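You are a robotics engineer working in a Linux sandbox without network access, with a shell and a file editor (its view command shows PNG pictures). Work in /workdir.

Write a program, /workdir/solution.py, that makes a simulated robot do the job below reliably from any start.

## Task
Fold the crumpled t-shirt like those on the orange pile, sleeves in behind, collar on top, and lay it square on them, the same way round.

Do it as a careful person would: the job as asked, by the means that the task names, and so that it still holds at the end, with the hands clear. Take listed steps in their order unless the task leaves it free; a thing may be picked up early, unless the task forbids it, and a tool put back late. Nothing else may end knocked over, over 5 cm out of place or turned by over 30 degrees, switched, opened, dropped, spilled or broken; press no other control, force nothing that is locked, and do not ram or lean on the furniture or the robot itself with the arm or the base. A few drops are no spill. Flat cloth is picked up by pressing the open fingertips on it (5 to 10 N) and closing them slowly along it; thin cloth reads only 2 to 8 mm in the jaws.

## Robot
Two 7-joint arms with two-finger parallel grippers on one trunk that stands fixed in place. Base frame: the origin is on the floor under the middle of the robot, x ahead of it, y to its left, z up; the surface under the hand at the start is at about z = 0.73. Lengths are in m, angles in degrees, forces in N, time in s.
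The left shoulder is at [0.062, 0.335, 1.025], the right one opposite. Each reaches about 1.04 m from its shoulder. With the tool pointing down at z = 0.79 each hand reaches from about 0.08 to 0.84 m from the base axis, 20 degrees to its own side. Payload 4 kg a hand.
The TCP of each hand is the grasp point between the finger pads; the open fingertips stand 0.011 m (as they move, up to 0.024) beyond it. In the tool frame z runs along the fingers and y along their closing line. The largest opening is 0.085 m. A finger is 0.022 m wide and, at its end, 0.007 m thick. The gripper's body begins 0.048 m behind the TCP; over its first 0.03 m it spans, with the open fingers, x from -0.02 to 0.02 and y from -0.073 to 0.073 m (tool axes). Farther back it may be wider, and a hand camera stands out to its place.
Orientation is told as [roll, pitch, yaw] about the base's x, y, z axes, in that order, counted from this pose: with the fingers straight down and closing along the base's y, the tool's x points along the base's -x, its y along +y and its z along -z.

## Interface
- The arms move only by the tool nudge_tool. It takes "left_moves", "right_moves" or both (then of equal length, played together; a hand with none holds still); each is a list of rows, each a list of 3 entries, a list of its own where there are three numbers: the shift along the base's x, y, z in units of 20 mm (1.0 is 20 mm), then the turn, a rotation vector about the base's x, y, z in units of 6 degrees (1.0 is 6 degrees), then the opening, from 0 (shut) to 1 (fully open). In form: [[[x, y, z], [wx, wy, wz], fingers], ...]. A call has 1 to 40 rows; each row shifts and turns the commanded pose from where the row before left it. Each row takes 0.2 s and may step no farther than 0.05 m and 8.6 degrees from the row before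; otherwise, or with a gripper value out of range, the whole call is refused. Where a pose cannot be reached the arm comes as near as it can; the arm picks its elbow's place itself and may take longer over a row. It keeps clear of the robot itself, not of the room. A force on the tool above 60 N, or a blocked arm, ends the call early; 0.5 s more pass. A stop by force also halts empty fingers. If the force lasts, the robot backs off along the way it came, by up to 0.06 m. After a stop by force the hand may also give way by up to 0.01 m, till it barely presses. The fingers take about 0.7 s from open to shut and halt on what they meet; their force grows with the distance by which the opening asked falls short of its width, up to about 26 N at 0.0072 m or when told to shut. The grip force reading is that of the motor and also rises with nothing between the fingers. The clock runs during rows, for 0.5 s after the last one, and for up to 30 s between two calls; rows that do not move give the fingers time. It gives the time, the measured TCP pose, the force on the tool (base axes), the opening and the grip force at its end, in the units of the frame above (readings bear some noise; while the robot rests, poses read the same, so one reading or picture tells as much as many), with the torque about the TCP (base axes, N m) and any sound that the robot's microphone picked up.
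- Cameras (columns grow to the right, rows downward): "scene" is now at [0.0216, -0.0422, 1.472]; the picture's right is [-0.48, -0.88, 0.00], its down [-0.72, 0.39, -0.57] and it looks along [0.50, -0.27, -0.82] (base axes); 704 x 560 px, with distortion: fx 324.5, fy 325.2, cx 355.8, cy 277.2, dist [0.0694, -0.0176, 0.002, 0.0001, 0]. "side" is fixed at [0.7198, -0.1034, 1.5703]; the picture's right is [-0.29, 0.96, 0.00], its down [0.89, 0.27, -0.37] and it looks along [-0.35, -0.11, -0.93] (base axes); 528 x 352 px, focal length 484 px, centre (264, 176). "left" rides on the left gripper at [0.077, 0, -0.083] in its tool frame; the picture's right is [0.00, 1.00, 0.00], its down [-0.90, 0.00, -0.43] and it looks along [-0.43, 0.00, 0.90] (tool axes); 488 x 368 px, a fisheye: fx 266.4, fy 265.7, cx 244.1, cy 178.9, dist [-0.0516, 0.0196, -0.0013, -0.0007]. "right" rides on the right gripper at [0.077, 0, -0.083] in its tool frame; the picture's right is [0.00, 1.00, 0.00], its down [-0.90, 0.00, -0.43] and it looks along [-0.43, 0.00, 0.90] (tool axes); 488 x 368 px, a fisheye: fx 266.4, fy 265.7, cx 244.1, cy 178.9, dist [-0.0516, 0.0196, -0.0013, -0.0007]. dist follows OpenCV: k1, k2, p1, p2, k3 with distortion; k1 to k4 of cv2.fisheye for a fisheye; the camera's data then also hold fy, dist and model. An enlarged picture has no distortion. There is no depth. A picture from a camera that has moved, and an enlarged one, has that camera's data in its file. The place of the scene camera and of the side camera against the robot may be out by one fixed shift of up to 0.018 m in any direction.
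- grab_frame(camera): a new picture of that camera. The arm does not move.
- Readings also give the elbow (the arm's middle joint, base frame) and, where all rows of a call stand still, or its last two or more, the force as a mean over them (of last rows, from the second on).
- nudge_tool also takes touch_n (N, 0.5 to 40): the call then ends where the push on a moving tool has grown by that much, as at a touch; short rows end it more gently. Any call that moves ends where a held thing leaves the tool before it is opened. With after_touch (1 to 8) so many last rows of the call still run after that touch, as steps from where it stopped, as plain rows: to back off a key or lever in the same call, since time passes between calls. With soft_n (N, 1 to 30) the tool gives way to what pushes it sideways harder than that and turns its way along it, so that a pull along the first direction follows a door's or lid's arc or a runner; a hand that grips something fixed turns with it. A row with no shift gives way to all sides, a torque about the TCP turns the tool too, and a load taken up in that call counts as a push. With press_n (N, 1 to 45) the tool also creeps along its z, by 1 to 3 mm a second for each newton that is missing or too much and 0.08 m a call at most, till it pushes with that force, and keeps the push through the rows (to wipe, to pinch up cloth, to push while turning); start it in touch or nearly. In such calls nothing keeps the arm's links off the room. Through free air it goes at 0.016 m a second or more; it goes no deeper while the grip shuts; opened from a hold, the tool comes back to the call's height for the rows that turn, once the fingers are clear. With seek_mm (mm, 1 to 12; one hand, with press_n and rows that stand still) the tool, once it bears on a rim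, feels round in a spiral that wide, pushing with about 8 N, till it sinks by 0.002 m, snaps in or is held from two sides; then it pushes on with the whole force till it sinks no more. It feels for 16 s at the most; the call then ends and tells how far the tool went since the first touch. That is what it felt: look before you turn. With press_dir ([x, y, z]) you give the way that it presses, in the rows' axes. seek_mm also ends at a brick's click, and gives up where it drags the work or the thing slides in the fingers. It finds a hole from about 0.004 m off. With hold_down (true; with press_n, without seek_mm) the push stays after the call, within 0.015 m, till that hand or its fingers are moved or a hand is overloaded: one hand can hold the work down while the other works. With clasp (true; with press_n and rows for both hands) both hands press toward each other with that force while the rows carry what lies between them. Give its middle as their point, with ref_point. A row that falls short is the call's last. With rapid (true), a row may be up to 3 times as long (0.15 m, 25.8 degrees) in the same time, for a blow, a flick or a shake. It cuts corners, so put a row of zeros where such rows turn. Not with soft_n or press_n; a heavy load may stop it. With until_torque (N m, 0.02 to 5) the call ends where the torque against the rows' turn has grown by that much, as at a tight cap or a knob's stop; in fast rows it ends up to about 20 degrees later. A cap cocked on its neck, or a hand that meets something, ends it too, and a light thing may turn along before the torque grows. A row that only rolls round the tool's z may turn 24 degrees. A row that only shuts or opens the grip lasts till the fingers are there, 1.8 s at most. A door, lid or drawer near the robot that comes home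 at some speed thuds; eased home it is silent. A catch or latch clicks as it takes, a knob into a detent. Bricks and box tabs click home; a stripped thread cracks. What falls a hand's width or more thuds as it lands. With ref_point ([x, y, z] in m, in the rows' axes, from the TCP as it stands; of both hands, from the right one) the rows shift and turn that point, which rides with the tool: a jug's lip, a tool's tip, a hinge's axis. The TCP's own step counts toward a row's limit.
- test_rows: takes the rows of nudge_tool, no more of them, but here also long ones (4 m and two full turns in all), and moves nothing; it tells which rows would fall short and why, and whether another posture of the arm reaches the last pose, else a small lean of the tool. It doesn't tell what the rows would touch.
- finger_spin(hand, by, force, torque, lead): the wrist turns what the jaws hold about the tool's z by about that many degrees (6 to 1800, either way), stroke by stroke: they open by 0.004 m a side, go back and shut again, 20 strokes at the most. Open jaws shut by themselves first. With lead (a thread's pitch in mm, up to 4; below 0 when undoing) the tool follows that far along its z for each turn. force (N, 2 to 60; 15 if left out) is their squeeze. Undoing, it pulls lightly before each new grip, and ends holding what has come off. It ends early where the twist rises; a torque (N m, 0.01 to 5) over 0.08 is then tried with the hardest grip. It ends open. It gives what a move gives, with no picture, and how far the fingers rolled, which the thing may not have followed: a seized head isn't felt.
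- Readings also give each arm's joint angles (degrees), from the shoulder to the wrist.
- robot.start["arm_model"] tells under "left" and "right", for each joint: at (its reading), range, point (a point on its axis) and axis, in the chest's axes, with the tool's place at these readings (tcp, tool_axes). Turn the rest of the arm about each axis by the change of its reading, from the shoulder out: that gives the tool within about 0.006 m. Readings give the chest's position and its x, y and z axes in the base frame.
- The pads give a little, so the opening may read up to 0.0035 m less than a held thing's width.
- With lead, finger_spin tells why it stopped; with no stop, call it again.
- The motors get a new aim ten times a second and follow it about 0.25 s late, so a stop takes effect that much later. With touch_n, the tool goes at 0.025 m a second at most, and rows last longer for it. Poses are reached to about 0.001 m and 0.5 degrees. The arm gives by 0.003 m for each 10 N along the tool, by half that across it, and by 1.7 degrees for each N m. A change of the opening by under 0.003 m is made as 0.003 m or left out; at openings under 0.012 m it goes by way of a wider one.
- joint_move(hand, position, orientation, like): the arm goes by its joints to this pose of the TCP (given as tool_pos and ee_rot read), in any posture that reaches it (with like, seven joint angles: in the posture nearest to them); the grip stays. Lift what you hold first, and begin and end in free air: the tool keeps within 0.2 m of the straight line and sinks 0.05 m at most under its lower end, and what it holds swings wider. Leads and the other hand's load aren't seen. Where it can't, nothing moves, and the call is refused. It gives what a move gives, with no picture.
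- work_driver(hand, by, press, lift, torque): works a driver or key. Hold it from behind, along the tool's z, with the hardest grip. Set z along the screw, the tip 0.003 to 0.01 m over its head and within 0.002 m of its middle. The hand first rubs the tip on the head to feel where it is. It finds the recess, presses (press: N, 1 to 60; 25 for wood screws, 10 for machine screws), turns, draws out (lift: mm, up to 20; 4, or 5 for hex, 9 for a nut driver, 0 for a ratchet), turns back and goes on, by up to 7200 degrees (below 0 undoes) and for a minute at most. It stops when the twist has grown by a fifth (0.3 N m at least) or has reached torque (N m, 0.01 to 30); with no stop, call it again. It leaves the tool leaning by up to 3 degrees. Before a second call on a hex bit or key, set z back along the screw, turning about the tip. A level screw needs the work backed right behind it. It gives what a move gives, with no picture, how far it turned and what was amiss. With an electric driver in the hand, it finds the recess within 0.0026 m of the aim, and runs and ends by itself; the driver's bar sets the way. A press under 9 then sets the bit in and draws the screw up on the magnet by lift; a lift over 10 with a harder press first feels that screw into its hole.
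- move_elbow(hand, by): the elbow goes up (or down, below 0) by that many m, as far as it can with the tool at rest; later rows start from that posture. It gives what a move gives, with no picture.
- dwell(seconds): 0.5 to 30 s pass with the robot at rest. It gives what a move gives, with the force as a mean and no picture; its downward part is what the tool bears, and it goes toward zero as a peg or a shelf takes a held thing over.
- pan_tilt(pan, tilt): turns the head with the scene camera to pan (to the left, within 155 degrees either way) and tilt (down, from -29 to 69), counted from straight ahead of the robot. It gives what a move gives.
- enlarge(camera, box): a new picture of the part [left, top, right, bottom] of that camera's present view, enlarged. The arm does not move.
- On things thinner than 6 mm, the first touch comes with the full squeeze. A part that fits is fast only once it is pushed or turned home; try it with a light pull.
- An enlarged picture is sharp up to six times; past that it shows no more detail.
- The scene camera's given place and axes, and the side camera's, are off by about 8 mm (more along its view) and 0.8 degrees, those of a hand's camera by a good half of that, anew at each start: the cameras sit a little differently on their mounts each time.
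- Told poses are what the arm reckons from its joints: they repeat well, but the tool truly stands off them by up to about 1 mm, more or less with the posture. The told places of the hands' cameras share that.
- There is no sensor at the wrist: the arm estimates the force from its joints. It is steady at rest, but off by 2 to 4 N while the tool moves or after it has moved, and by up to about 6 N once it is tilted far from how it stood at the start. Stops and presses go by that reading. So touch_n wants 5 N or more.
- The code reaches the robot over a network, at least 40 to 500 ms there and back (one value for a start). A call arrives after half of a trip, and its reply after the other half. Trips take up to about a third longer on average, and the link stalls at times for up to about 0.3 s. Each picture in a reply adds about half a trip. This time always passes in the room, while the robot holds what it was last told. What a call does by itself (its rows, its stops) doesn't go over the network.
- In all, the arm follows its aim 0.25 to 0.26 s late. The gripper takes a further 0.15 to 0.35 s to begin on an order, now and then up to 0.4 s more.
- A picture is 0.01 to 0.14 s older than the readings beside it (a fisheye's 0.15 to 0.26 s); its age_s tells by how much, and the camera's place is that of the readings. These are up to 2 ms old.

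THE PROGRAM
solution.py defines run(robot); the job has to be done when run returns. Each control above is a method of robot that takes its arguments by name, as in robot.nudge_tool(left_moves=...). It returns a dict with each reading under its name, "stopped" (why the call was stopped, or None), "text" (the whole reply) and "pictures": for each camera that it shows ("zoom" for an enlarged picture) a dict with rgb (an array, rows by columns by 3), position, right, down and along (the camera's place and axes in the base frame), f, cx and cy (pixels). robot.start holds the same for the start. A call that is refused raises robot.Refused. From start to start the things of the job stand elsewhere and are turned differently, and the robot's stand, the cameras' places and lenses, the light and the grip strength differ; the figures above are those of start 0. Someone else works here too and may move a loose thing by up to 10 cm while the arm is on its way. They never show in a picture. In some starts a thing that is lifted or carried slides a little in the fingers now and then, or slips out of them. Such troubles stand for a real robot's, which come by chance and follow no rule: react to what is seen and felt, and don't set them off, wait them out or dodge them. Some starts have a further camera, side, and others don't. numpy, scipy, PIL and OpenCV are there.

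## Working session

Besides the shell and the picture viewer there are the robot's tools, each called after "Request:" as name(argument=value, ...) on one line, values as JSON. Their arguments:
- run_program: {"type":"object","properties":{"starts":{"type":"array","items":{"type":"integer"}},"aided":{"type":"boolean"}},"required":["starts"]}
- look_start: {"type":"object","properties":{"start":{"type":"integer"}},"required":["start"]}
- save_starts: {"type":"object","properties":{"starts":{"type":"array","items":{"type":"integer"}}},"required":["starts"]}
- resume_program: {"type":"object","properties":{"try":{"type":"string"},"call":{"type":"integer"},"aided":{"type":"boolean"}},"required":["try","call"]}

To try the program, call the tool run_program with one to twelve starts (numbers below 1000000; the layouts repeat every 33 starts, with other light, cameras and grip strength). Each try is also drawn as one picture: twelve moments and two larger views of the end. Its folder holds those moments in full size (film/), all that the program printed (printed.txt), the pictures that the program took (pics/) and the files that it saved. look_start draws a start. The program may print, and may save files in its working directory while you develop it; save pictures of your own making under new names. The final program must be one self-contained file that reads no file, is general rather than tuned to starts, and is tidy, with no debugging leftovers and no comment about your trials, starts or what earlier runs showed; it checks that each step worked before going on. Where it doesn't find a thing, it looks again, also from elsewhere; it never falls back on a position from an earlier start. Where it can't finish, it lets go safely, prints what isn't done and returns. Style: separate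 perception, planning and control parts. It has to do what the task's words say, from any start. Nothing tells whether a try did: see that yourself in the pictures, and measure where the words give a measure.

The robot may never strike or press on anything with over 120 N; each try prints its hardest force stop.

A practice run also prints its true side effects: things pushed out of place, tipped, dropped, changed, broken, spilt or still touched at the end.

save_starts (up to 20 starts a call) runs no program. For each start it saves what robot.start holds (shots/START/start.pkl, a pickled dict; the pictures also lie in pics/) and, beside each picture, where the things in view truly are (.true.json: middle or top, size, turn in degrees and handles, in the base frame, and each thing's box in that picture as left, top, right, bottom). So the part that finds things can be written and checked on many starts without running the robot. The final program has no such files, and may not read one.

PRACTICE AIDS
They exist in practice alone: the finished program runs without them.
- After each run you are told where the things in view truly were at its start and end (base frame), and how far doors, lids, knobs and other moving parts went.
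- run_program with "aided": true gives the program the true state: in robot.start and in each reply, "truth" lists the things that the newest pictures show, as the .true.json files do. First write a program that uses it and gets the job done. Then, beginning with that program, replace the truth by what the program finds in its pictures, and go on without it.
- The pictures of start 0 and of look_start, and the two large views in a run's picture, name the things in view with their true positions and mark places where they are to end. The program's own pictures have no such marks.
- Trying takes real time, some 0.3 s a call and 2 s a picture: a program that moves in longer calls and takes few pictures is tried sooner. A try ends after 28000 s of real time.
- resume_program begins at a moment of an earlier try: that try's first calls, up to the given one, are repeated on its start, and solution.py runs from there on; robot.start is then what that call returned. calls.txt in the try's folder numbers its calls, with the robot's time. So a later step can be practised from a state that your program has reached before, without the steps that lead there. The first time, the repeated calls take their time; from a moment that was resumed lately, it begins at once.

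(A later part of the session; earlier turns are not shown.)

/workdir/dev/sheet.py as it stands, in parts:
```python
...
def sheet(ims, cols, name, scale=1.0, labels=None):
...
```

View /workdir/dev/v/scene0.png

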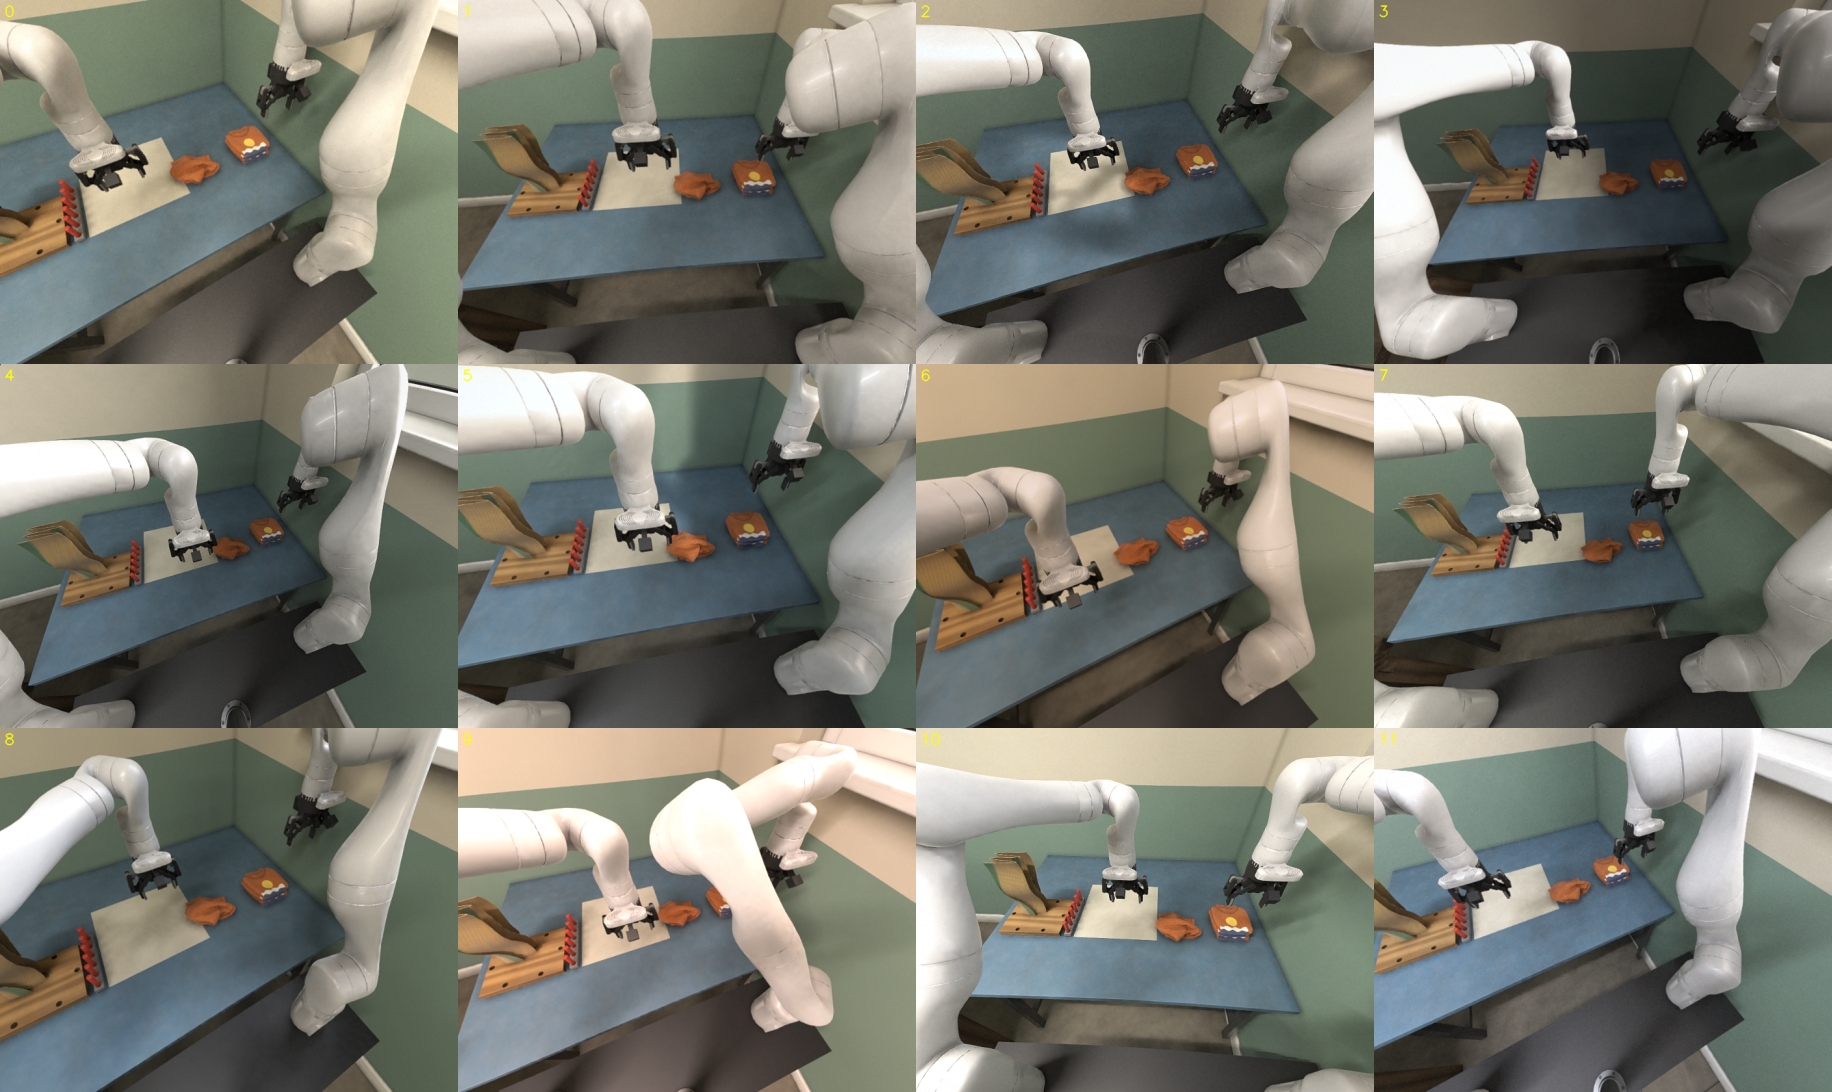

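View /workdir/dev/v/scene12.png

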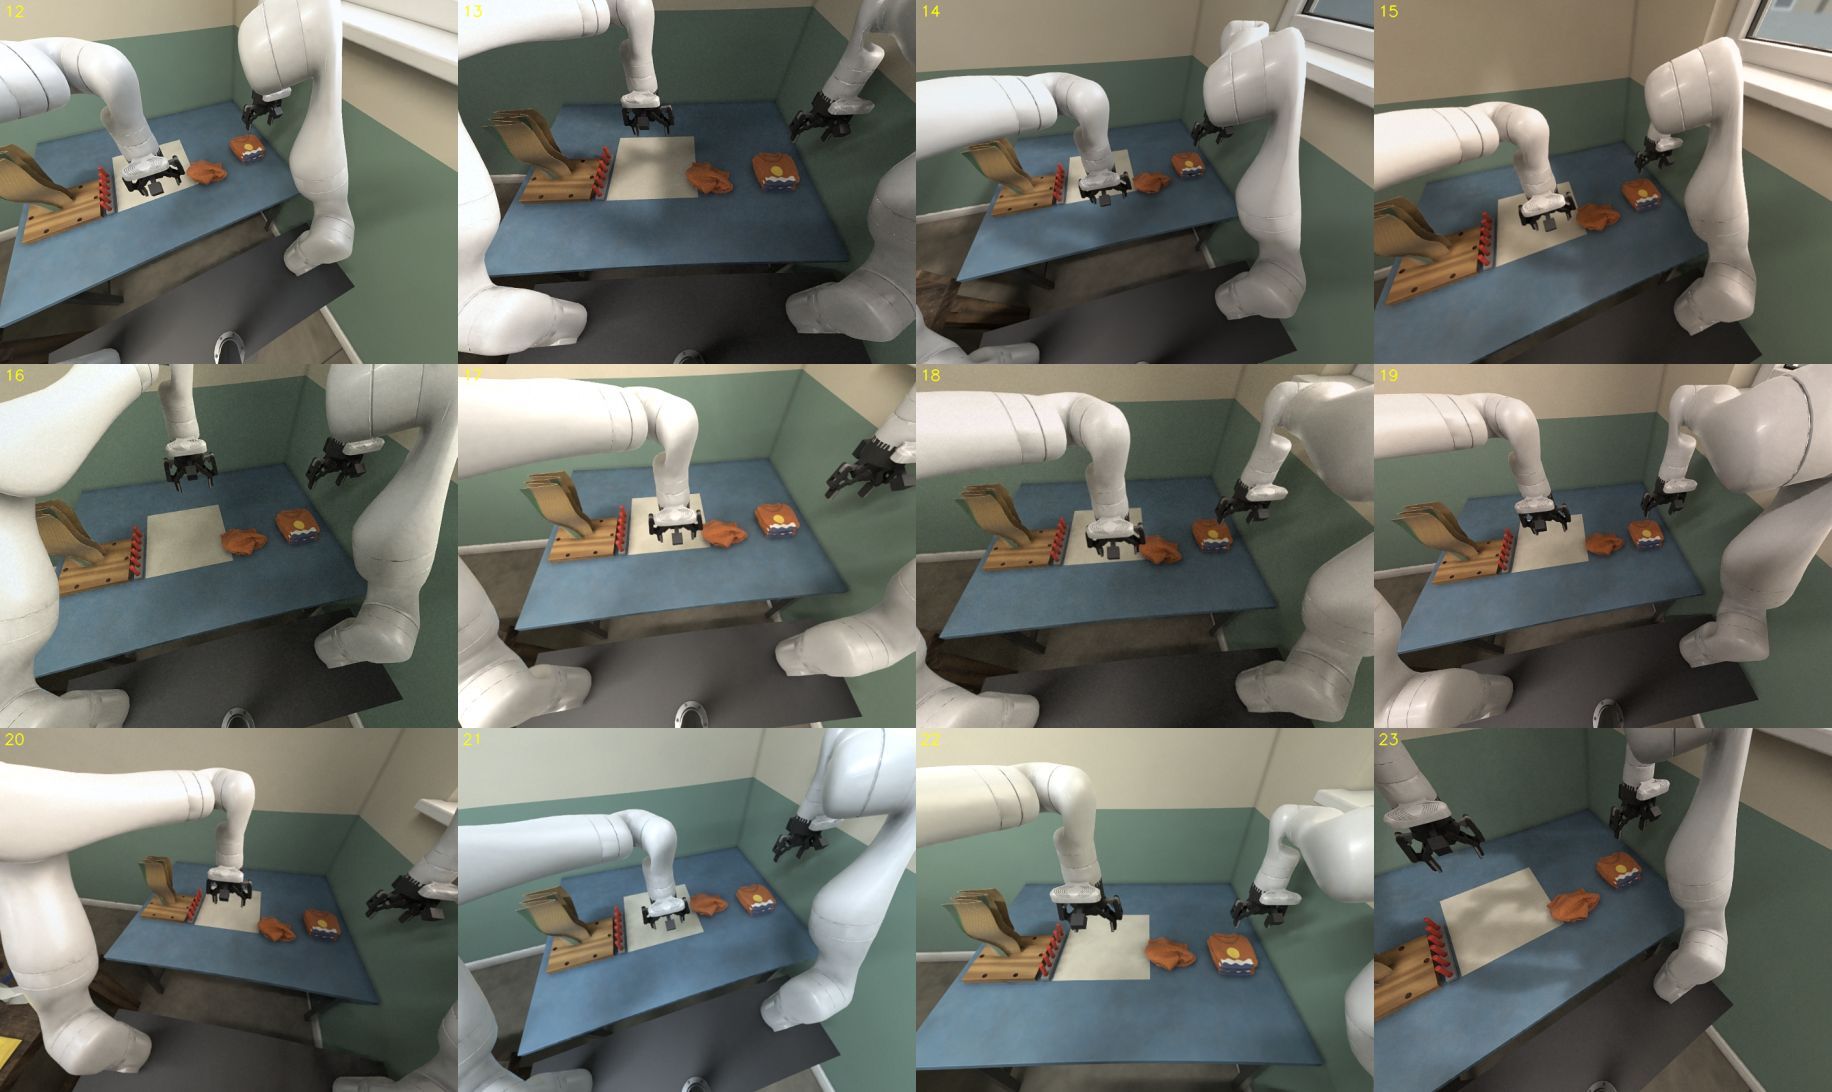

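View /workdir/dev/v/scene24.png

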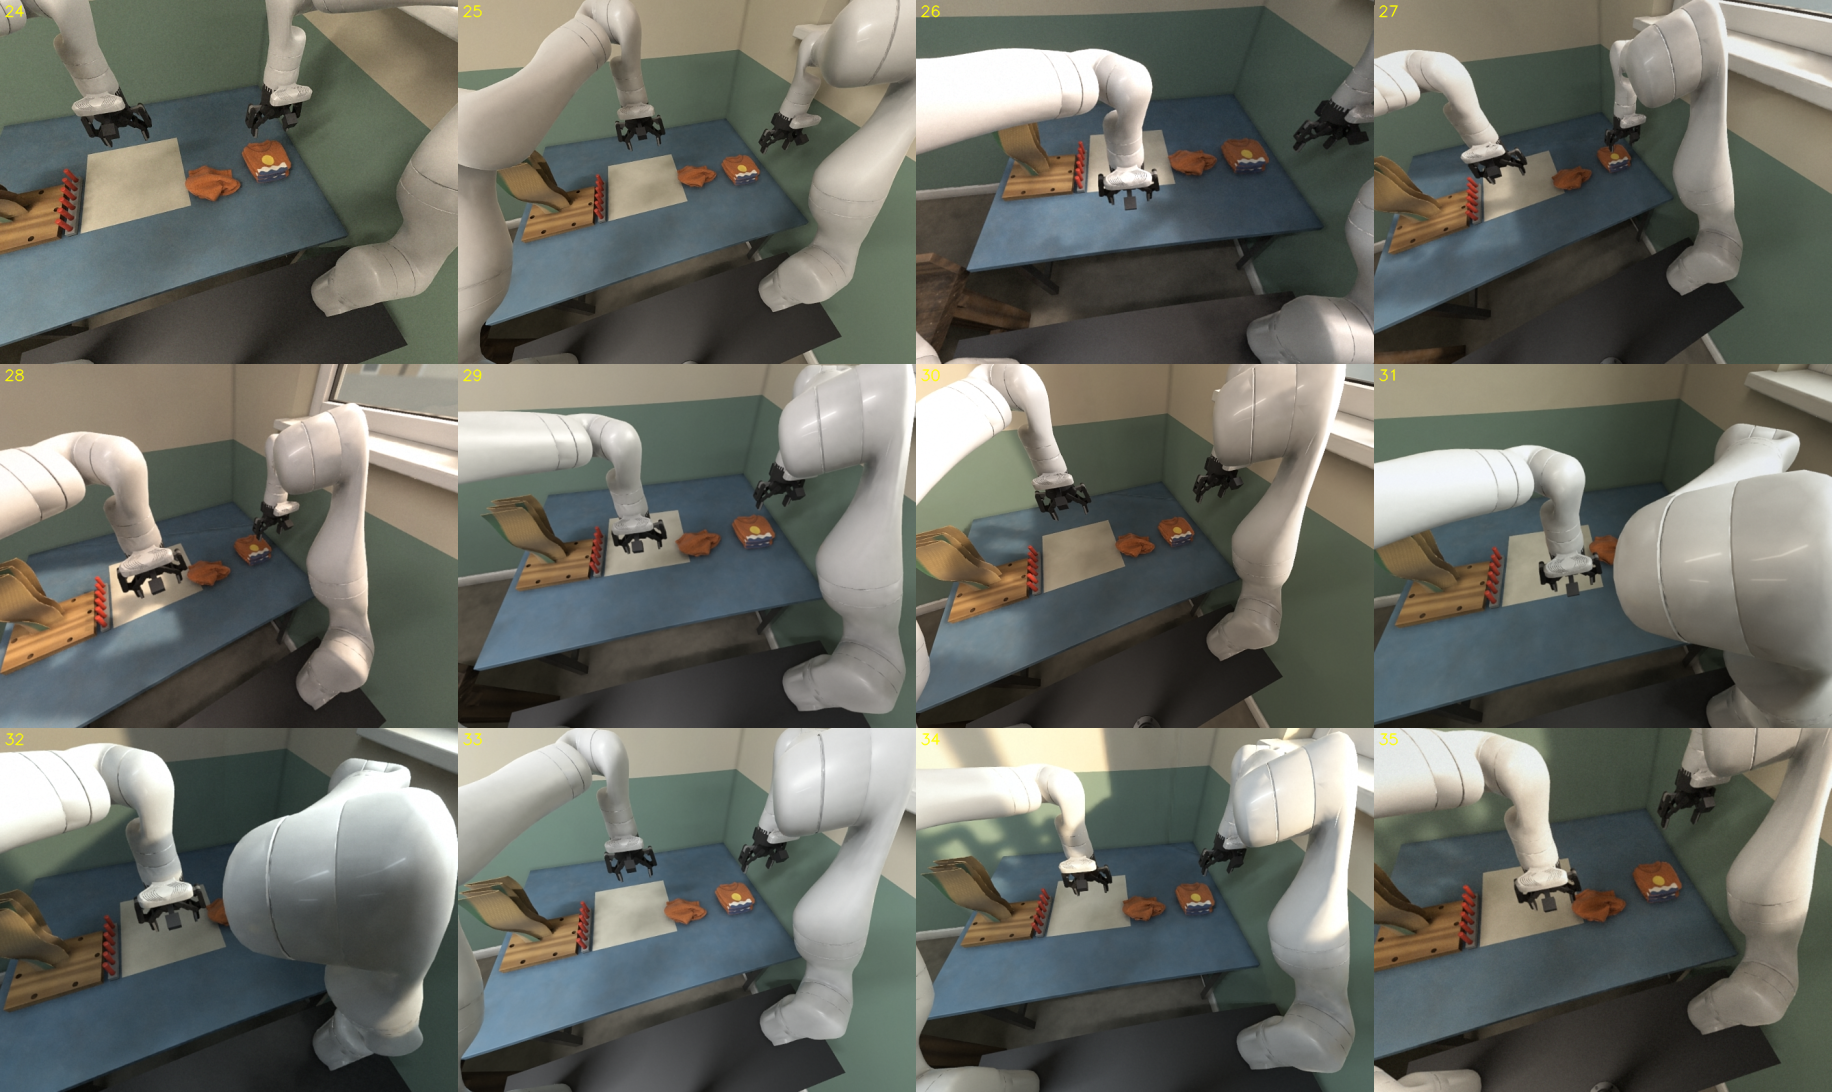

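```bash
cd /workdir && python3 - <<'E'
import json,pickle,glob,numpy as np
for s in list(range(33)):
    th={}
    for f in glob.glob(f'shots/{s}/pics/*.true.json'):
        for t in json.load(open(f))['things']:
            th[(t['name'],tuple(t['centre']))]=t
    sh=[t for t in th.values() if 'crumpled' in t['name']][0]
    oc=np.array(sh['own_corners']); n=np.array(sh['neck'])
    d=oc[2]-oc[0]
    print(s,np.round([np.linalg.norm(oc[i]-oc[j]) for i in range(4) for j in range(i)],3),np.round(np.linalg.norm(oc-n,axis=1),3),round(np.degrees(np.arctan2(d[1],d[0]))),sh['top_z'], [k for k in sh if k not in ('name','centre','corners','top_z','own_corners','lies_open','neck','box')])
E
cat > dev/cam.py <<'E'
import numpy as np, cv2
def project(cam, P):
    P=np.asarray(P,float); d=P-np.asarray(cam['position'])
    x=d@np.asarray(cam['right']); y=d@np.asarray(cam['down']); z=d@np.asarray(cam['along'])
    fx=cam['f']; fy=cam.get('fy',fx); m=cam.get('model')
    if m=='fisheye':
        r=np.hypot(x,y); th=np.arctan2(r,z); k=cam['dist']; t2=th*th
        s=th*(1+t2*(k[0]+t2*(k[1]+t2*(k[2]+t2*k[3]))))/np.maximum(r,1e-9)
        a,b=x*s,y*s
    else:
        z=np.maximum(z,1e-3); a,b=x/z,y/z
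        if m=='radial':
            k1,k2,p1,p2,k3=cam['dist']; r2=a*a+b*b; s=1+r2*(k1+r2*(k2+r2*k3))
            a,b=a*s+2*p1*a*b+p2*(r2+2*a*a), b*s+p1*(r2+2*b*b)+2*p2*a*b
    return np.stack([a*fx+cam['cx'],b*fy+cam['cy']],-1)
def ortho(cam,x0,x1,y0,y1,z,res=0.001):
    xs=np.arange(x1,x0,-res); ys=np.arange(y1,y0,-res)
    X,Y=np.meshgrid(xs,ys,indexing='ij')
    uv=project(cam,np.stack([X,Y,np.full_like(X,z)],-1)).astype(np.float32)
    return cv2.remap(cam['rgb'],uv[...,0]-0.5,uv[...,1]-0.5,cv2.INTER_CUBIC)
E
cat > /tmp/a.py <<'E'
import sys; sys.path.insert(0,'dev')
from cam import *; from sheet import sheet
import pickle,json,glob
ims=[];
for s in range(20):
    d=pickle.load(open(f'shots/{s}/start.pkl','rb'))
    sh=[t for f in glob.glob(f'shots/{s}/pics/*.true.json') for t in json.load(open(f))['things'] if 'crumpled' in t['name']][0]
    c=sh['centre']
    ims.append(ortho(d['pictures']['side'],c[0]-.13,c[0]+.13,c[1]-.13,c[1]+.13,0.75,0.0007))
sheet(ims,5,'dev/v/a.png',1,list(range(20)))
d=pickle.load(open(f'shots/13/start.pkl','rb'))
cv2.imwrite('dev/v/b.png',ortho(d['pictures']['scene'],0.1,1.1,-0.7,1.0,0.73,0.001)[...,::-1])
E
python3 /tmp/a.py
```

```text
0 [0.121 0.175 0.099 0.092 0.118 0.109] [0.069 0.062 0.111 0.068] 104 0.791 []
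1 [0.122 0.174 0.098 0.091 0.118 0.108] [0.069 0.063 0.111 0.066] 118 0.791 []
2 [0.121 0.175 0.099 0.092 0.118 0.109] [0.069 0.062 0.111 0.068] 112 0.791 []
3 [0.122 0.176 0.098 0.092 0.118 0.11 ] [0.069 0.062 0.112 0.068] 119 0.792 []
4 [0.122 0.175 0.099 0.092 0.118 0.108] [0.069 0.062 0.111 0.067] 102 0.791 []
5 [0.121 0.174 0.099 0.092 0.118 0.108] [0.068 0.063 0.111 0.067] 109 0.791 []
6 [0.122 0.174 0.098 0.092 0.118 0.108] [0.068 0.063 0.11  0.066] 128 0.791 []
7 [0.122 0.175 0.099 0.092 0.119 0.109] [0.069 0.063 0.111 0.067] 135 0.791 []
8 [0.122 0.175 0.099 0.092 0.118 0.109] [0.069 0.063 0.112 0.067] 100 0.791 []
9 [0.122 0.175 0.098 0.092 0.118 0.109] [0.069 0.063 0.111 0.066] 109 0.791 []
10 [0.122 0.175 0.099 0.091 0.118 0.109] [0.068 0.063 0.111 0.067] 109 0.791 []
11 [0.122 0.175 0.1   0.092 0.119 0.109] [0.069 0.063 0.111 0.067] 122 0.791 []
12 [0.122 0.175 0.099 0.092 0.118 0.109] [0.069 0.062 0.111 0.068] 92 0.791 []
13 [0.123 0.176 0.099 0.091 0.118 0.11 ] [0.069 0.063 0.111 0.066] 95 0.791 []
14 [0.121 0.175 0.099 0.092 0.118 0.109] [0.069 0.062 0.111 0.067] 123 0.791 []
15 [0.122 0.175 0.098 0.092 0.118 0.109] [0.069 0.062 0.11  0.067] 105 0.791 []
16 [0.122 0.174 0.098 0.091 0.118 0.108] [0.069 0.063 0.111 0.066] 118 0.791 []
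17 [0.121 0.175 0.1   0.091 0.118 0.109] [0.069 0.062 0.111 0.067] 113 0.791 []
18 [0.122 0.175 0.099 0.092 0.119 0.109] [0.069 0.062 0.111 0.068] 96 0.791 []
19 [0.122 0.175 0.099 0.092 0.118 0.109] [0.069 0.062 0.111 0.068] 119 0.791 []
20 [0.122 0.175 0.098 0.092 0.119 0.109] [0.069 0.063 0.111 0.068] 104 0.791 []
21 [0.121 0.174 0.099 0.091 0.118 0.109] [0.069 0.062 0.11  0.067] 105 0.791 []
22 [0.122 0.175 0.099 0.091 0.118 0.109] [0.069 0.062 0.111 0.067] 110 0.791 []
23 [0.122 0.175 0.099 0.091 0.118 0.109] [0.069 0.063 0.112 0.066] 118 0.791 []
24 [0.122 0.175 0.098 0.091 0.118 0.11 ] [0.069 0.062 0.111 0.067] 103 0.791 []
25 [0.122 0.175 0.098 0.091 0.118 0.109] [0.069 0.062 0.11  0.066] 114 0.791 []
26 [0.121 0.175 0.099 0.092 0.118 0.109] [0.069 0.062 0.111 0.067] 124 0.791 []
27 [0.122 0.175 0.099 0.091 0.119 0.11 ] [0.069 0.063 0.111 0.067] 123 0.791 []
28 [0.122 0.175 0.099 0.092 0.118 0.108] [0.069 0.063 0.111 0.066] 103 0.791 []
29 [0.121 0.175 0.099 0.091 0.117 0.109] [0.069 0.062 0.111 0.067] 133 0.791 []
30 [0.122 0.175 0.099 0.091 0.119 0.11 ] [0.069 0.062 0.111 0.067] 95 0.791 []
31 [0.121 0.175 0.099 0.092 0.118 0.109] [0.068 0.062 0.111 0.067] 92 0.791 []
32 [0.122 0.175 0.099 0.092 0.118 0.108] [0.069 0.062 0.11  0.067] 119 0.791 []
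```

View /workdir/dev/v/a.png

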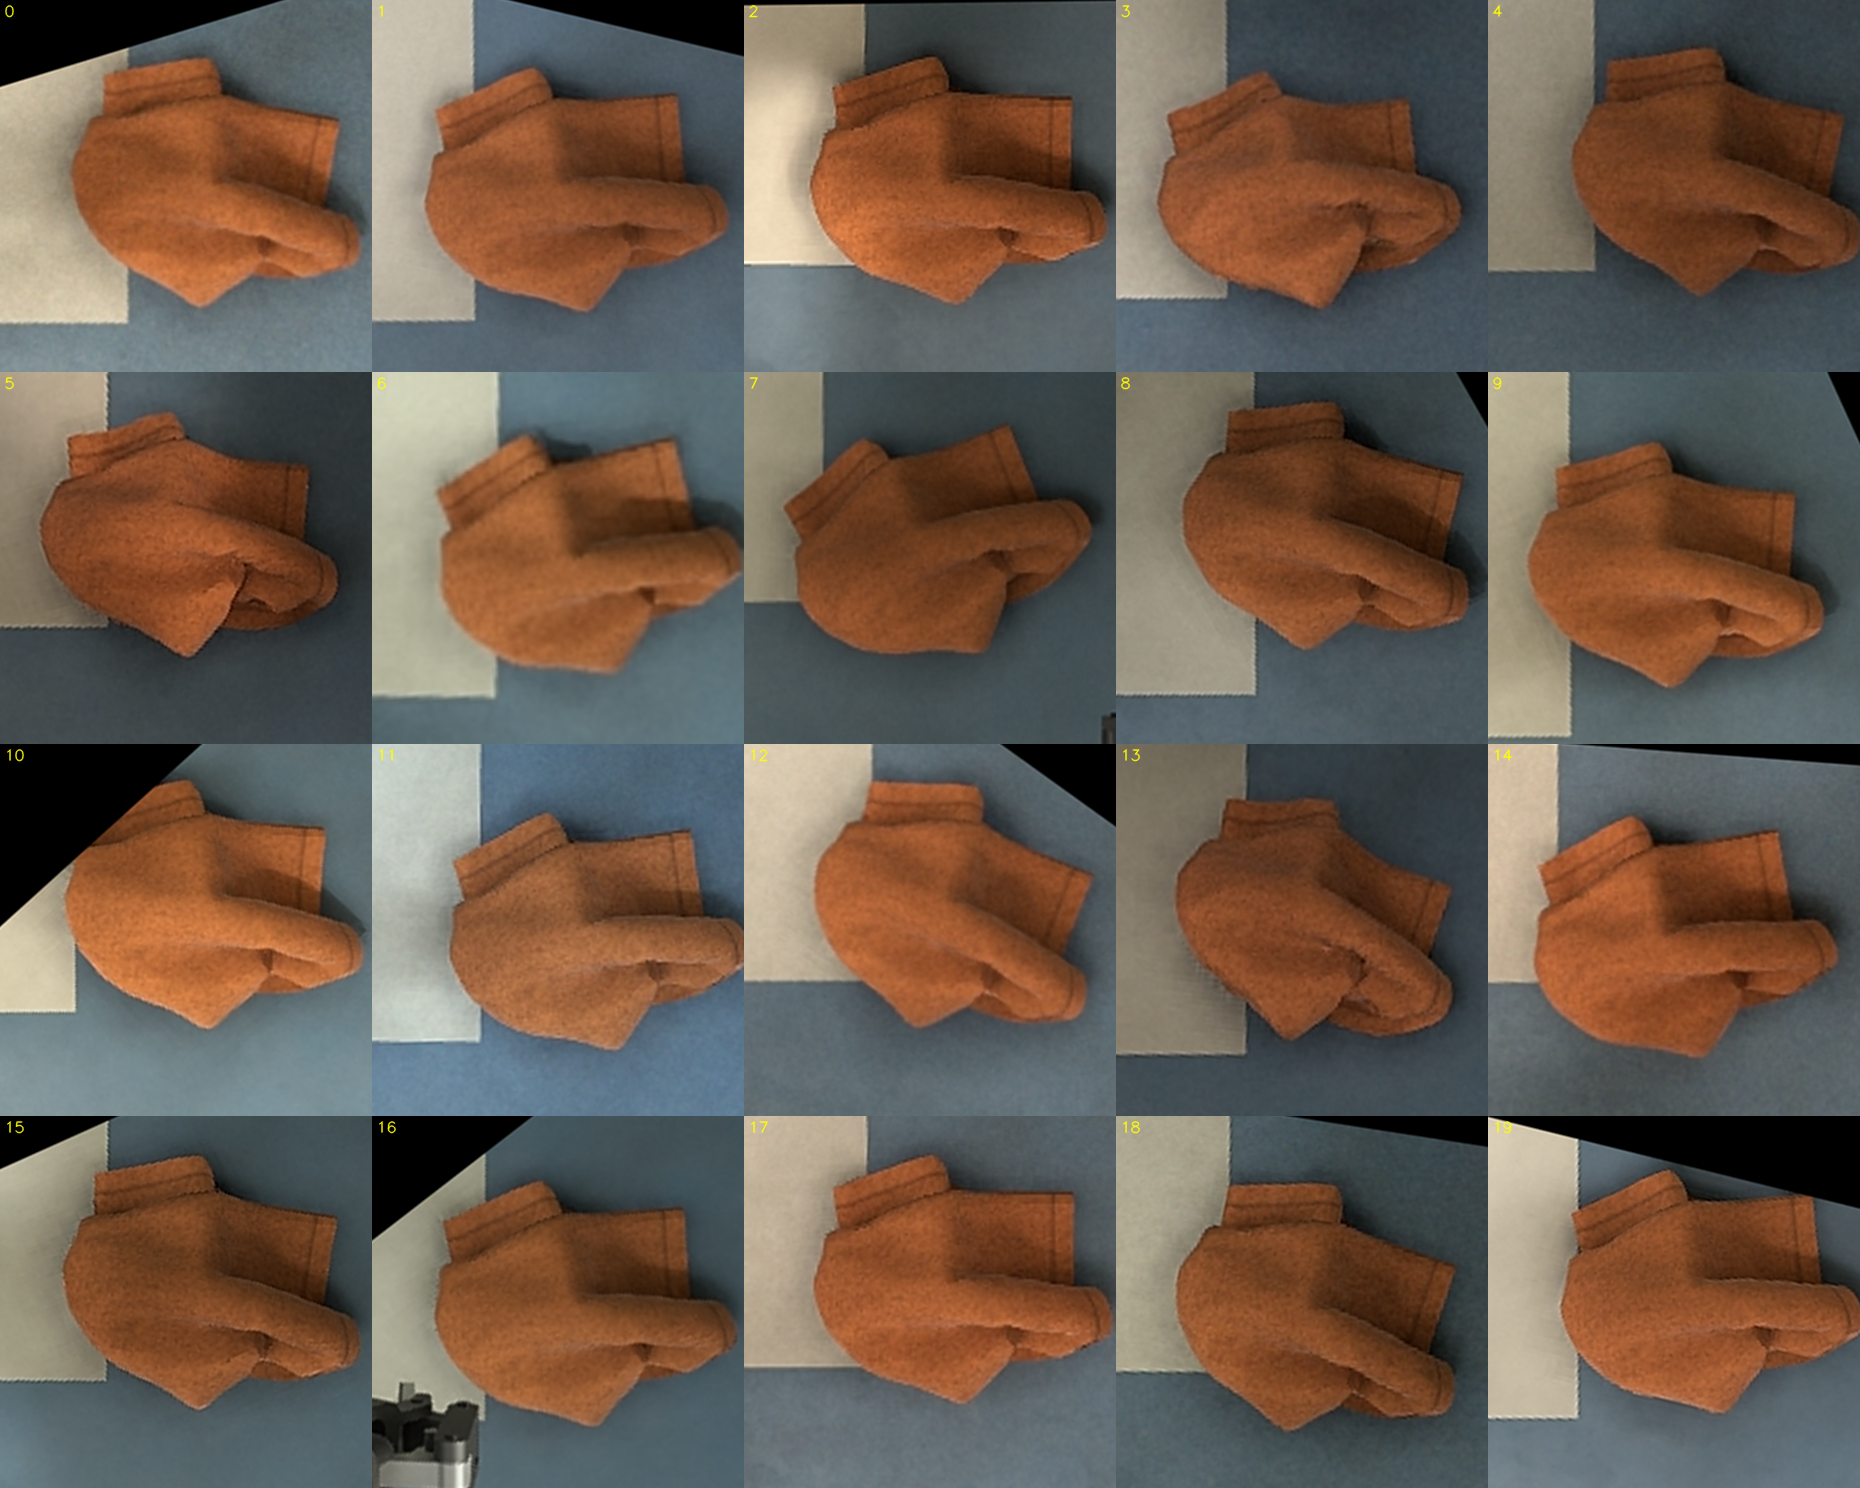

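View /workdir/dev/v/b.png

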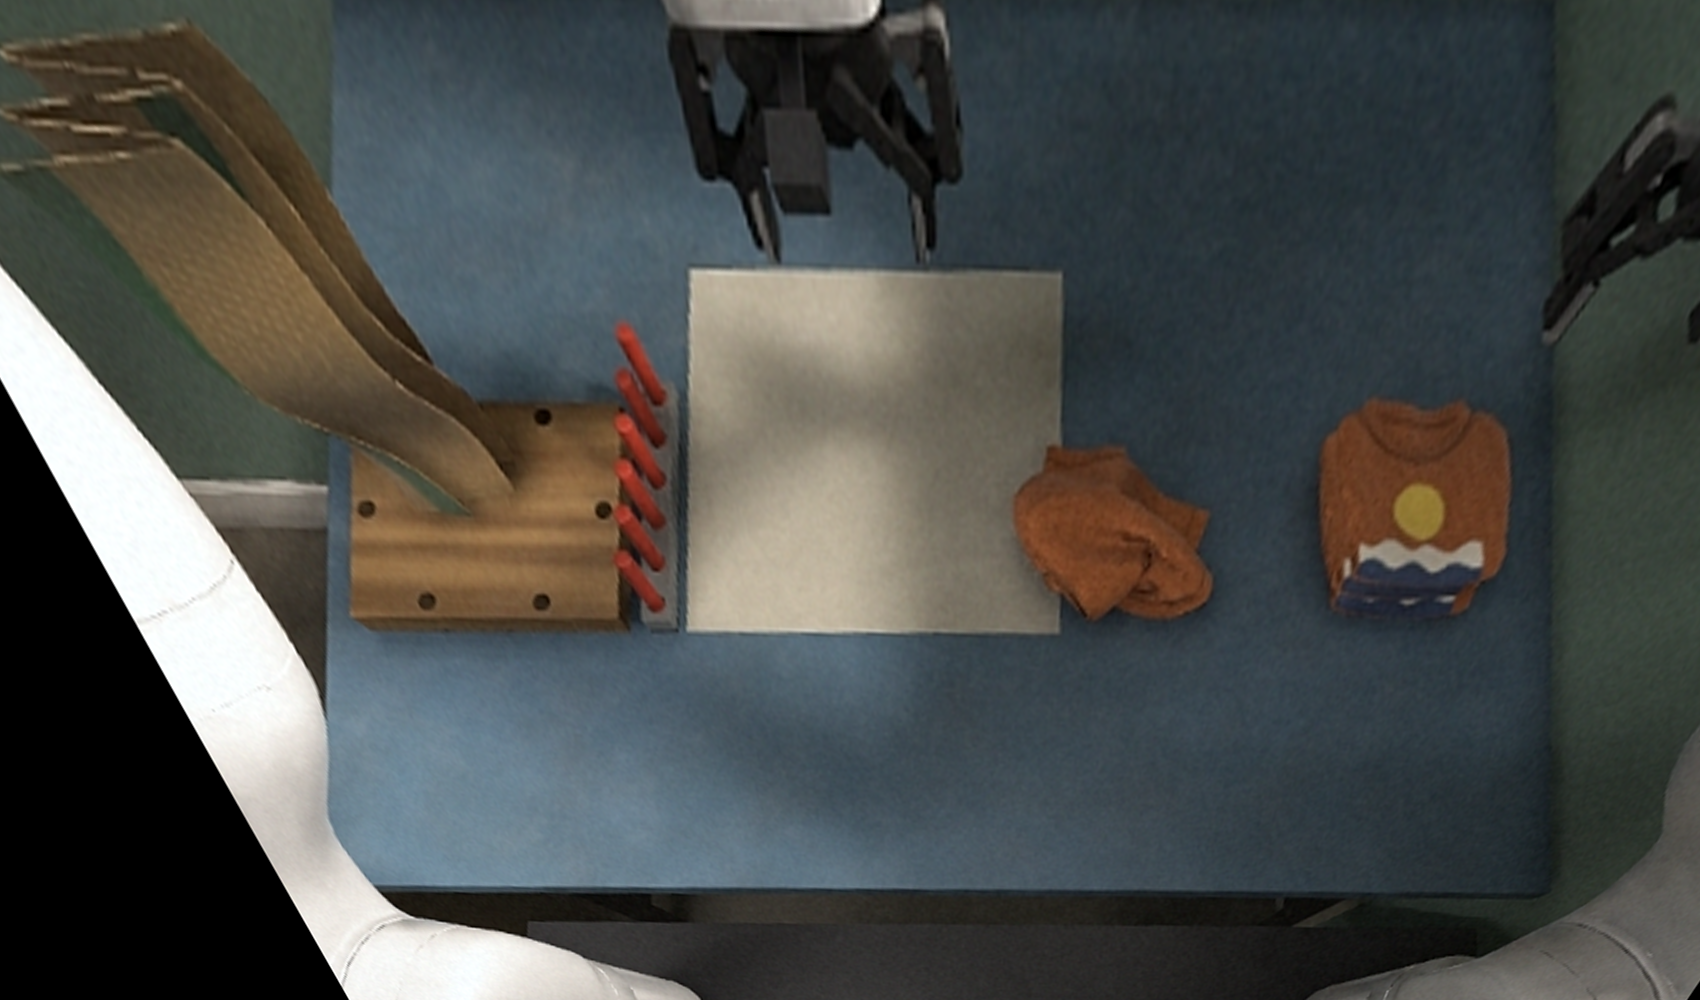

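```bash
cd /workdir && cat > dev/lib0.py <<'E'
import numpy as np, cv2, pickle, time
from scipy.spatial.transform import Rotation as Rot, Slerp
HANDS=('left','right')
def rot(yaw=0,pitch=0,roll=0): return Rot.from_euler('xyz',[roll,pitch,yaw],degrees=True)
class Arms:
    def __init__(s,robot):
        s.robot=robot; s.last=robot.start; s.n=0
        s.grip={h:(1.0 if robot.start[h+'_finger_gap']>0.08 else 0.0 if robot.start[h+'_finger_gap']<0.012 else robot.start[h+'_finger_gap']/0.085) for h in HANDS}
    def pos(s,h): return np.array(s.last[h+'_tool_pos'])
    def ori(s,h): return Rot.from_euler('xyz',s.last[h+'_ee_rot'],degrees=True)
    def gap(s,h): return s.last[h+'_finger_gap']
    def force(s,h): return np.array(s.last[h+'_wrist_force'])
    def show(s,tag=''):
        r=s.last
        print(f"[{tag}] t={r['time_s']} stop={r['stopped']}")
        for h in HANDS: print('   ',h,r[h+'_tool_pos'],r[h+'_ee_rot'],'F',r[h+'_wrist_force'],'gap',r[h+'_finger_gap'],r[h+'_finger_force'],'elbow',r[h+'_elbow'])
    def call(s,rows,**kw):
        s.last=s.robot.nudge_tool(**{h+'_moves':r for h,r in rows.items()},**kw)
        for h,r in rows.items(): s.grip[h]=r[-1][2]
        return s.last
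    def path(s,ways,step=0.04,turn=8.0,**kw):
        """ways: hand -> list of (pos|None, rot|None, grip|None)"""
        cur={h:(s.pos(h),s.ori(h),s.grip[h]) for h in ways}
        rows={h:[] for h in ways}
        for k in range(len(next(iter(ways.values())))):
            nxt={}; n=1
            for h in ways:
                w=tuple(ways[h][k])+(None,)*3
                p=cur[h][0] if w[0] is None else np.array(w[0],float); r=cur[h][1] if w[1] is None else w[1]; g=cur[h][2] if w[2] is None else w[2]
                nxt[h]=(p,r,g)
                n=max(n,int(np.ceil(np.linalg.norm(p-cur[h][0])/step)),int(np.ceil(np.degrees((r*cur[h][1].inv()).magnitude())/turn)))
            for h in ways:
                d=(nxt[h][0]-cur[h][0])/n/0.02; w=(nxt[h][1]*cur[h][1].inv()).as_rotvec(degrees=True)/n/6
                rows[h]+=[[d.tolist(),w.tolist(),float(nxt[h][2])] for _ in range(n)]
            cur=nxt
        N=len(next(iter(rows.values())))
        for a in range(0,N,40):
            r=s.call({h:rows[h][a:a+40] for h in rows},**kw)
            if r['stopped']: break
        return s.last
    def go(s,left=None,right=None,**kw):
        return s.path({h:[w] for h,w in (('left',left),('right',right)) if w is not None},**kw)
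    def still(s,hands,grips,**kw):
        return s.call({h:[[[0,0,0],[0,0,0],float(g)] for g in grips] for h in hands},**kw)
    def snap(s,cam,name=None,box=None):
        r=s.robot.enlarge(camera=cam,box=box) if box is not None else s.robot.grab_frame(camera=cam)
        p=r['pictures']['zoom' if box is not None else cam]
        if name: pickle.dump((p,{k:v for k,v in r.items() if k!='pictures'}),open(name+'.pkl','wb'))
        if 'truth' in r:
            for t in r['truth']:
                if 'crumpled' in t['name']: print('   truth',t)
        return p
E
cat > dev/e1.py <<'E'
def run(robot):
    A=Arms(robot)
    t0=time.time()
    print(robot.start.keys()); print(robot.start.get('truth'))
    r=A.go(left=([0.45,0.25,1.0],),right=([0.62,-0.16,0.93],)); A.show('a'); print(r['text'], r['pictures'].keys(), time.time()-t0)
    A.snap('right','a_right'); print(time.time()-t0)
    A.snap('right','a_rightz',box=[120,60,368,260]); print(time.time()-t0)
    A.go(right=([0.62,-0.43,0.93],)); A.show('b'); print(time.time()-t0)
    A.snap('right','b_right')
    A.go(right=([0.45,-0.43,1.0],))
    r=robot.pan_tilt(pan=-15,tilt=55); print(r['text'],r['pictures'].keys()); print(time.time()-t0)
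    p=A.snap('scene','c_scene')
    A.snap('scene','c_zoom',box=[292,200,412,296])
    A.go(left=([0.40,0.0,0.77],)); A.show('c')
    r=A.go(left=([0.40,0.0,0.72],),touch_n=6); A.show('touch'); print(r['text'])
    A.still(['left'],[1,1,1]); A.show('rest')
    A.go(left=([0.40,0.0,0.77],None,0)); A.show('c')
    r=A.go(left=([0.40,0.0,0.72],),touch_n=6); A.show('touch'); print(r['text'])
    A.still(['left'],[0,0,0]); A.show('rest')
    A.go(left=([0.65,0.1,0.77],None,0)); A.show('c')
    r=A.go(left=([0.65,0.1,0.72],),touch_n=6); A.show('touch'); print(r['text'])
    A.still(['left'],[0,0,0]); A.show('rest')
    A.go(left=([0.5,0.1,0.9],None,0)); A.show('c'); print(time.time()-t0)
E
cat dev/lib0.py dev/e1.py > solution.py
```

```text
(no output)
```

Request:
run_program(starts=[0], aided=true)

```text
start 0: the program ran to its end; ended at 30 s after 19 calls; force stops 0; side effects: none; picture: runs/004_start0/film.png
truly, at the start (base frame, m): crumpled t-shirt middle [0.604, -0.153, 0.75], its own corners (two of the hem, then the upper outer ends) [[0.652, -0.257, 0.732], [0.564, -0.174, 0.731], [0.611, -0.087, 0.731], [0.682, -0.17, 0.737]], the middle of its top edge [0.62, -0.197, 0.742], 27% lying open; folded orange t-shirt middle [0.61, -0.436, 0.78], turned -90.0 degrees; folded orange t-shirt middle [0.615, -0.432, 0.76], turned -89.0 degrees; red peg middle [0.52, 0.287, 0.774], turned -90.0 degrees; red peg middle [0.56, 0.287, 0.774], turned -90.0 degrees; folded orange t-shirt middle [0.608, -0.44, 0.74], turned -91.0 degrees; red peg middle [0.6, 0.287, 0.774], turned -90.0 degrees; red peg middle [0.64, 0.287, 0.774], turned -90.0 degrees; red peg middle [0.68, 0.287, 0.774], turned -90.0 degrees; red peg middle [0.72, 0.287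, 0.774], turned -90.0 degrees
truly, at the end (base frame, m): crumpled t-shirt middle [0.604, -0.153, 0.75], its own corners (two of the hem, then the upper outer ends) [[0.652, -0.257, 0.732], [0.564, -0.174, 0.731], [0.611, -0.087, 0.731], [0.682, -0.17, 0.737]], the middle of its top edge [0.62, -0.197, 0.742], 27% lying open; red peg middle [0.52, 0.287, 0.774], turned -90.0 degrees; red peg middle [0.56, 0.287, 0.774], turned -90.0 degrees; red peg middle [0.6, 0.287, 0.774], turned -90.0 degrees; red peg middle [0.64, 0.287, 0.774], turned -90.0 degrees; folded orange t-shirt middle [0.61, -0.436, 0.78], turned -90.0 degrees; red peg middle [0.68, 0.287, 0.774], turned -90.0 degrees; folded orange t-shirt middle [0.615, -0.432, 0.76], turned -89.0 degrees; folded orange t-shirt middle [0.608, -0.44, 0.74], turned -91.0 degrees; red peg middle [0.72, 0.287, 0.774], turned -90.0 degrees
rce on the tool changed by as much as was asked; the commanded pose now lies on the row's line, as far along as the tool got
[rest] t=22.1 stop=None
    left [0.4005, 0.0005, 0.7536] [-0.1, -0.1, 0.0] F [1.5, -1.0, 0.0] gap 0.0 20.2 elbow [0.3092, 0.161, 1.319]
    right [0.451, -0.43, 1.0002] [-0.1, 0.0, 0.0] F [-0.7, 0.7, 1.6] gap 0.0851 0.1 elbow [0.214, -0.247, 1.4071]
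[c] t=24.3 stop=None
    left [0.6495, 0.0998, 0.7697] [-0.2, 0.1, 0.0] F [-0.1, -1.5, 0.3] gap 0.0 21.0 elbow [0.418, 0.2491, 1.231]
    right [0.451, -0.43, 1.0002] [-0.1, 0.0, 0.0] F [0.0, 0.2, 0.3] gap 0.0851 0.1 elbow [0.2141, -0.247, 1.4081]
[touch] t=26.2 stop=stopped in row 2 (left hand): the force on the tool changed by as much as was asked; the commanded pose now lies on the row's line, as far along as the tool got
    left [0.6493, 0.0999, 0.7539] [-0.1, -0.1, 0.0] F [1.3, -0.5, 0.9] gap 0.0 20.5 elbow [0.4211, 0.247, 1.2241]
    right [0.451, -0.43, 1.0002] [-0.1, 0.0, 0.0] F [-0.6, 0.2, 1.5] gap 0.0851 0.2 elbow [0.214, -0.247, 1.407]
time_s: 26.2
left_tool_pos: [0.6493, 0.0999, 0.7539]
left_ee_rot: [-0.1, -0.1, 0.0]
left_wrist_force: [1.3, -0.5, 0.9]
left_torque: [0.27, 0.16, 0.01]
left_finger_gap: 0.0
left_finger_force: 20.5
left_joint angles: [13.8, 62.0, -17.3, 61.4, 17.9, 58.8, 148.5]
left_elbow: [0.4211, 0.247, 1.2241]
right_tool_pos: [0.451, -0.43, 1.0002]
right_ee_rot: [-0.1, 0.0, 0.0]
right_wrist_force: [-0.6, 0.2, 1.5]
right_torque: [-0.01, -0.1, 0.06]
right_finger_gap: 0.0851
right_finger_force: 0.2
right_joint angles: [31.3, 23.8, 65.0, 98.5, -22.5, 72.2, -141.1]
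right_elbow: [0.214, -0.247, 1.407]
left joints allow a turn about the tool's z of: [40.0, -360.0]
chest position: [0.0001, -0.0001, 1.0247]
chest axes: [[1.0, 0.0, 0.0], [0.0, 1.0, 0.0], [0.0, 0.0, 1.0]]
head pan, tilt: [-15.1, 55.0]
stopped in row 2 (left hand): the force on the tool changed by as much as was asked; the commanded pose now lies on the row's line, as far along as the tool got
[rest] t=27.5 stop=None
    left [0.6494, 0.0998, 0.7539] [-0.1, -0.2, 0.0] F [1.7, -0.9, 0.4] gap 0.0 20.5 elbow [0.4211, 0.247, 1.2241]
    right [0.451, -0.43, 1.0002] [-0.1, 0.0, 0.0] F [-0.7, 0.3, 1.4] gap 0.0851 0.0 elbow [0.214, -0.247, 1.407]
[c] t=29.6 stop=None
    left [0.4991, 0.0998, 0.9005] [-0.1, -0.3, 0.0] F [-0.8, -0.4, -0.3] gap 0.0 20.4 elbow [0.2951, 0.279, 1.3701]
    right [0.4511, -0.43, 1.0001] [-0.1, 0.0, 0.0] F [-0.4, 0.0, 0.5] gap 0.0851 0.0 elbow [0.214, -0.247, 1.407]
21.382439136505127
```

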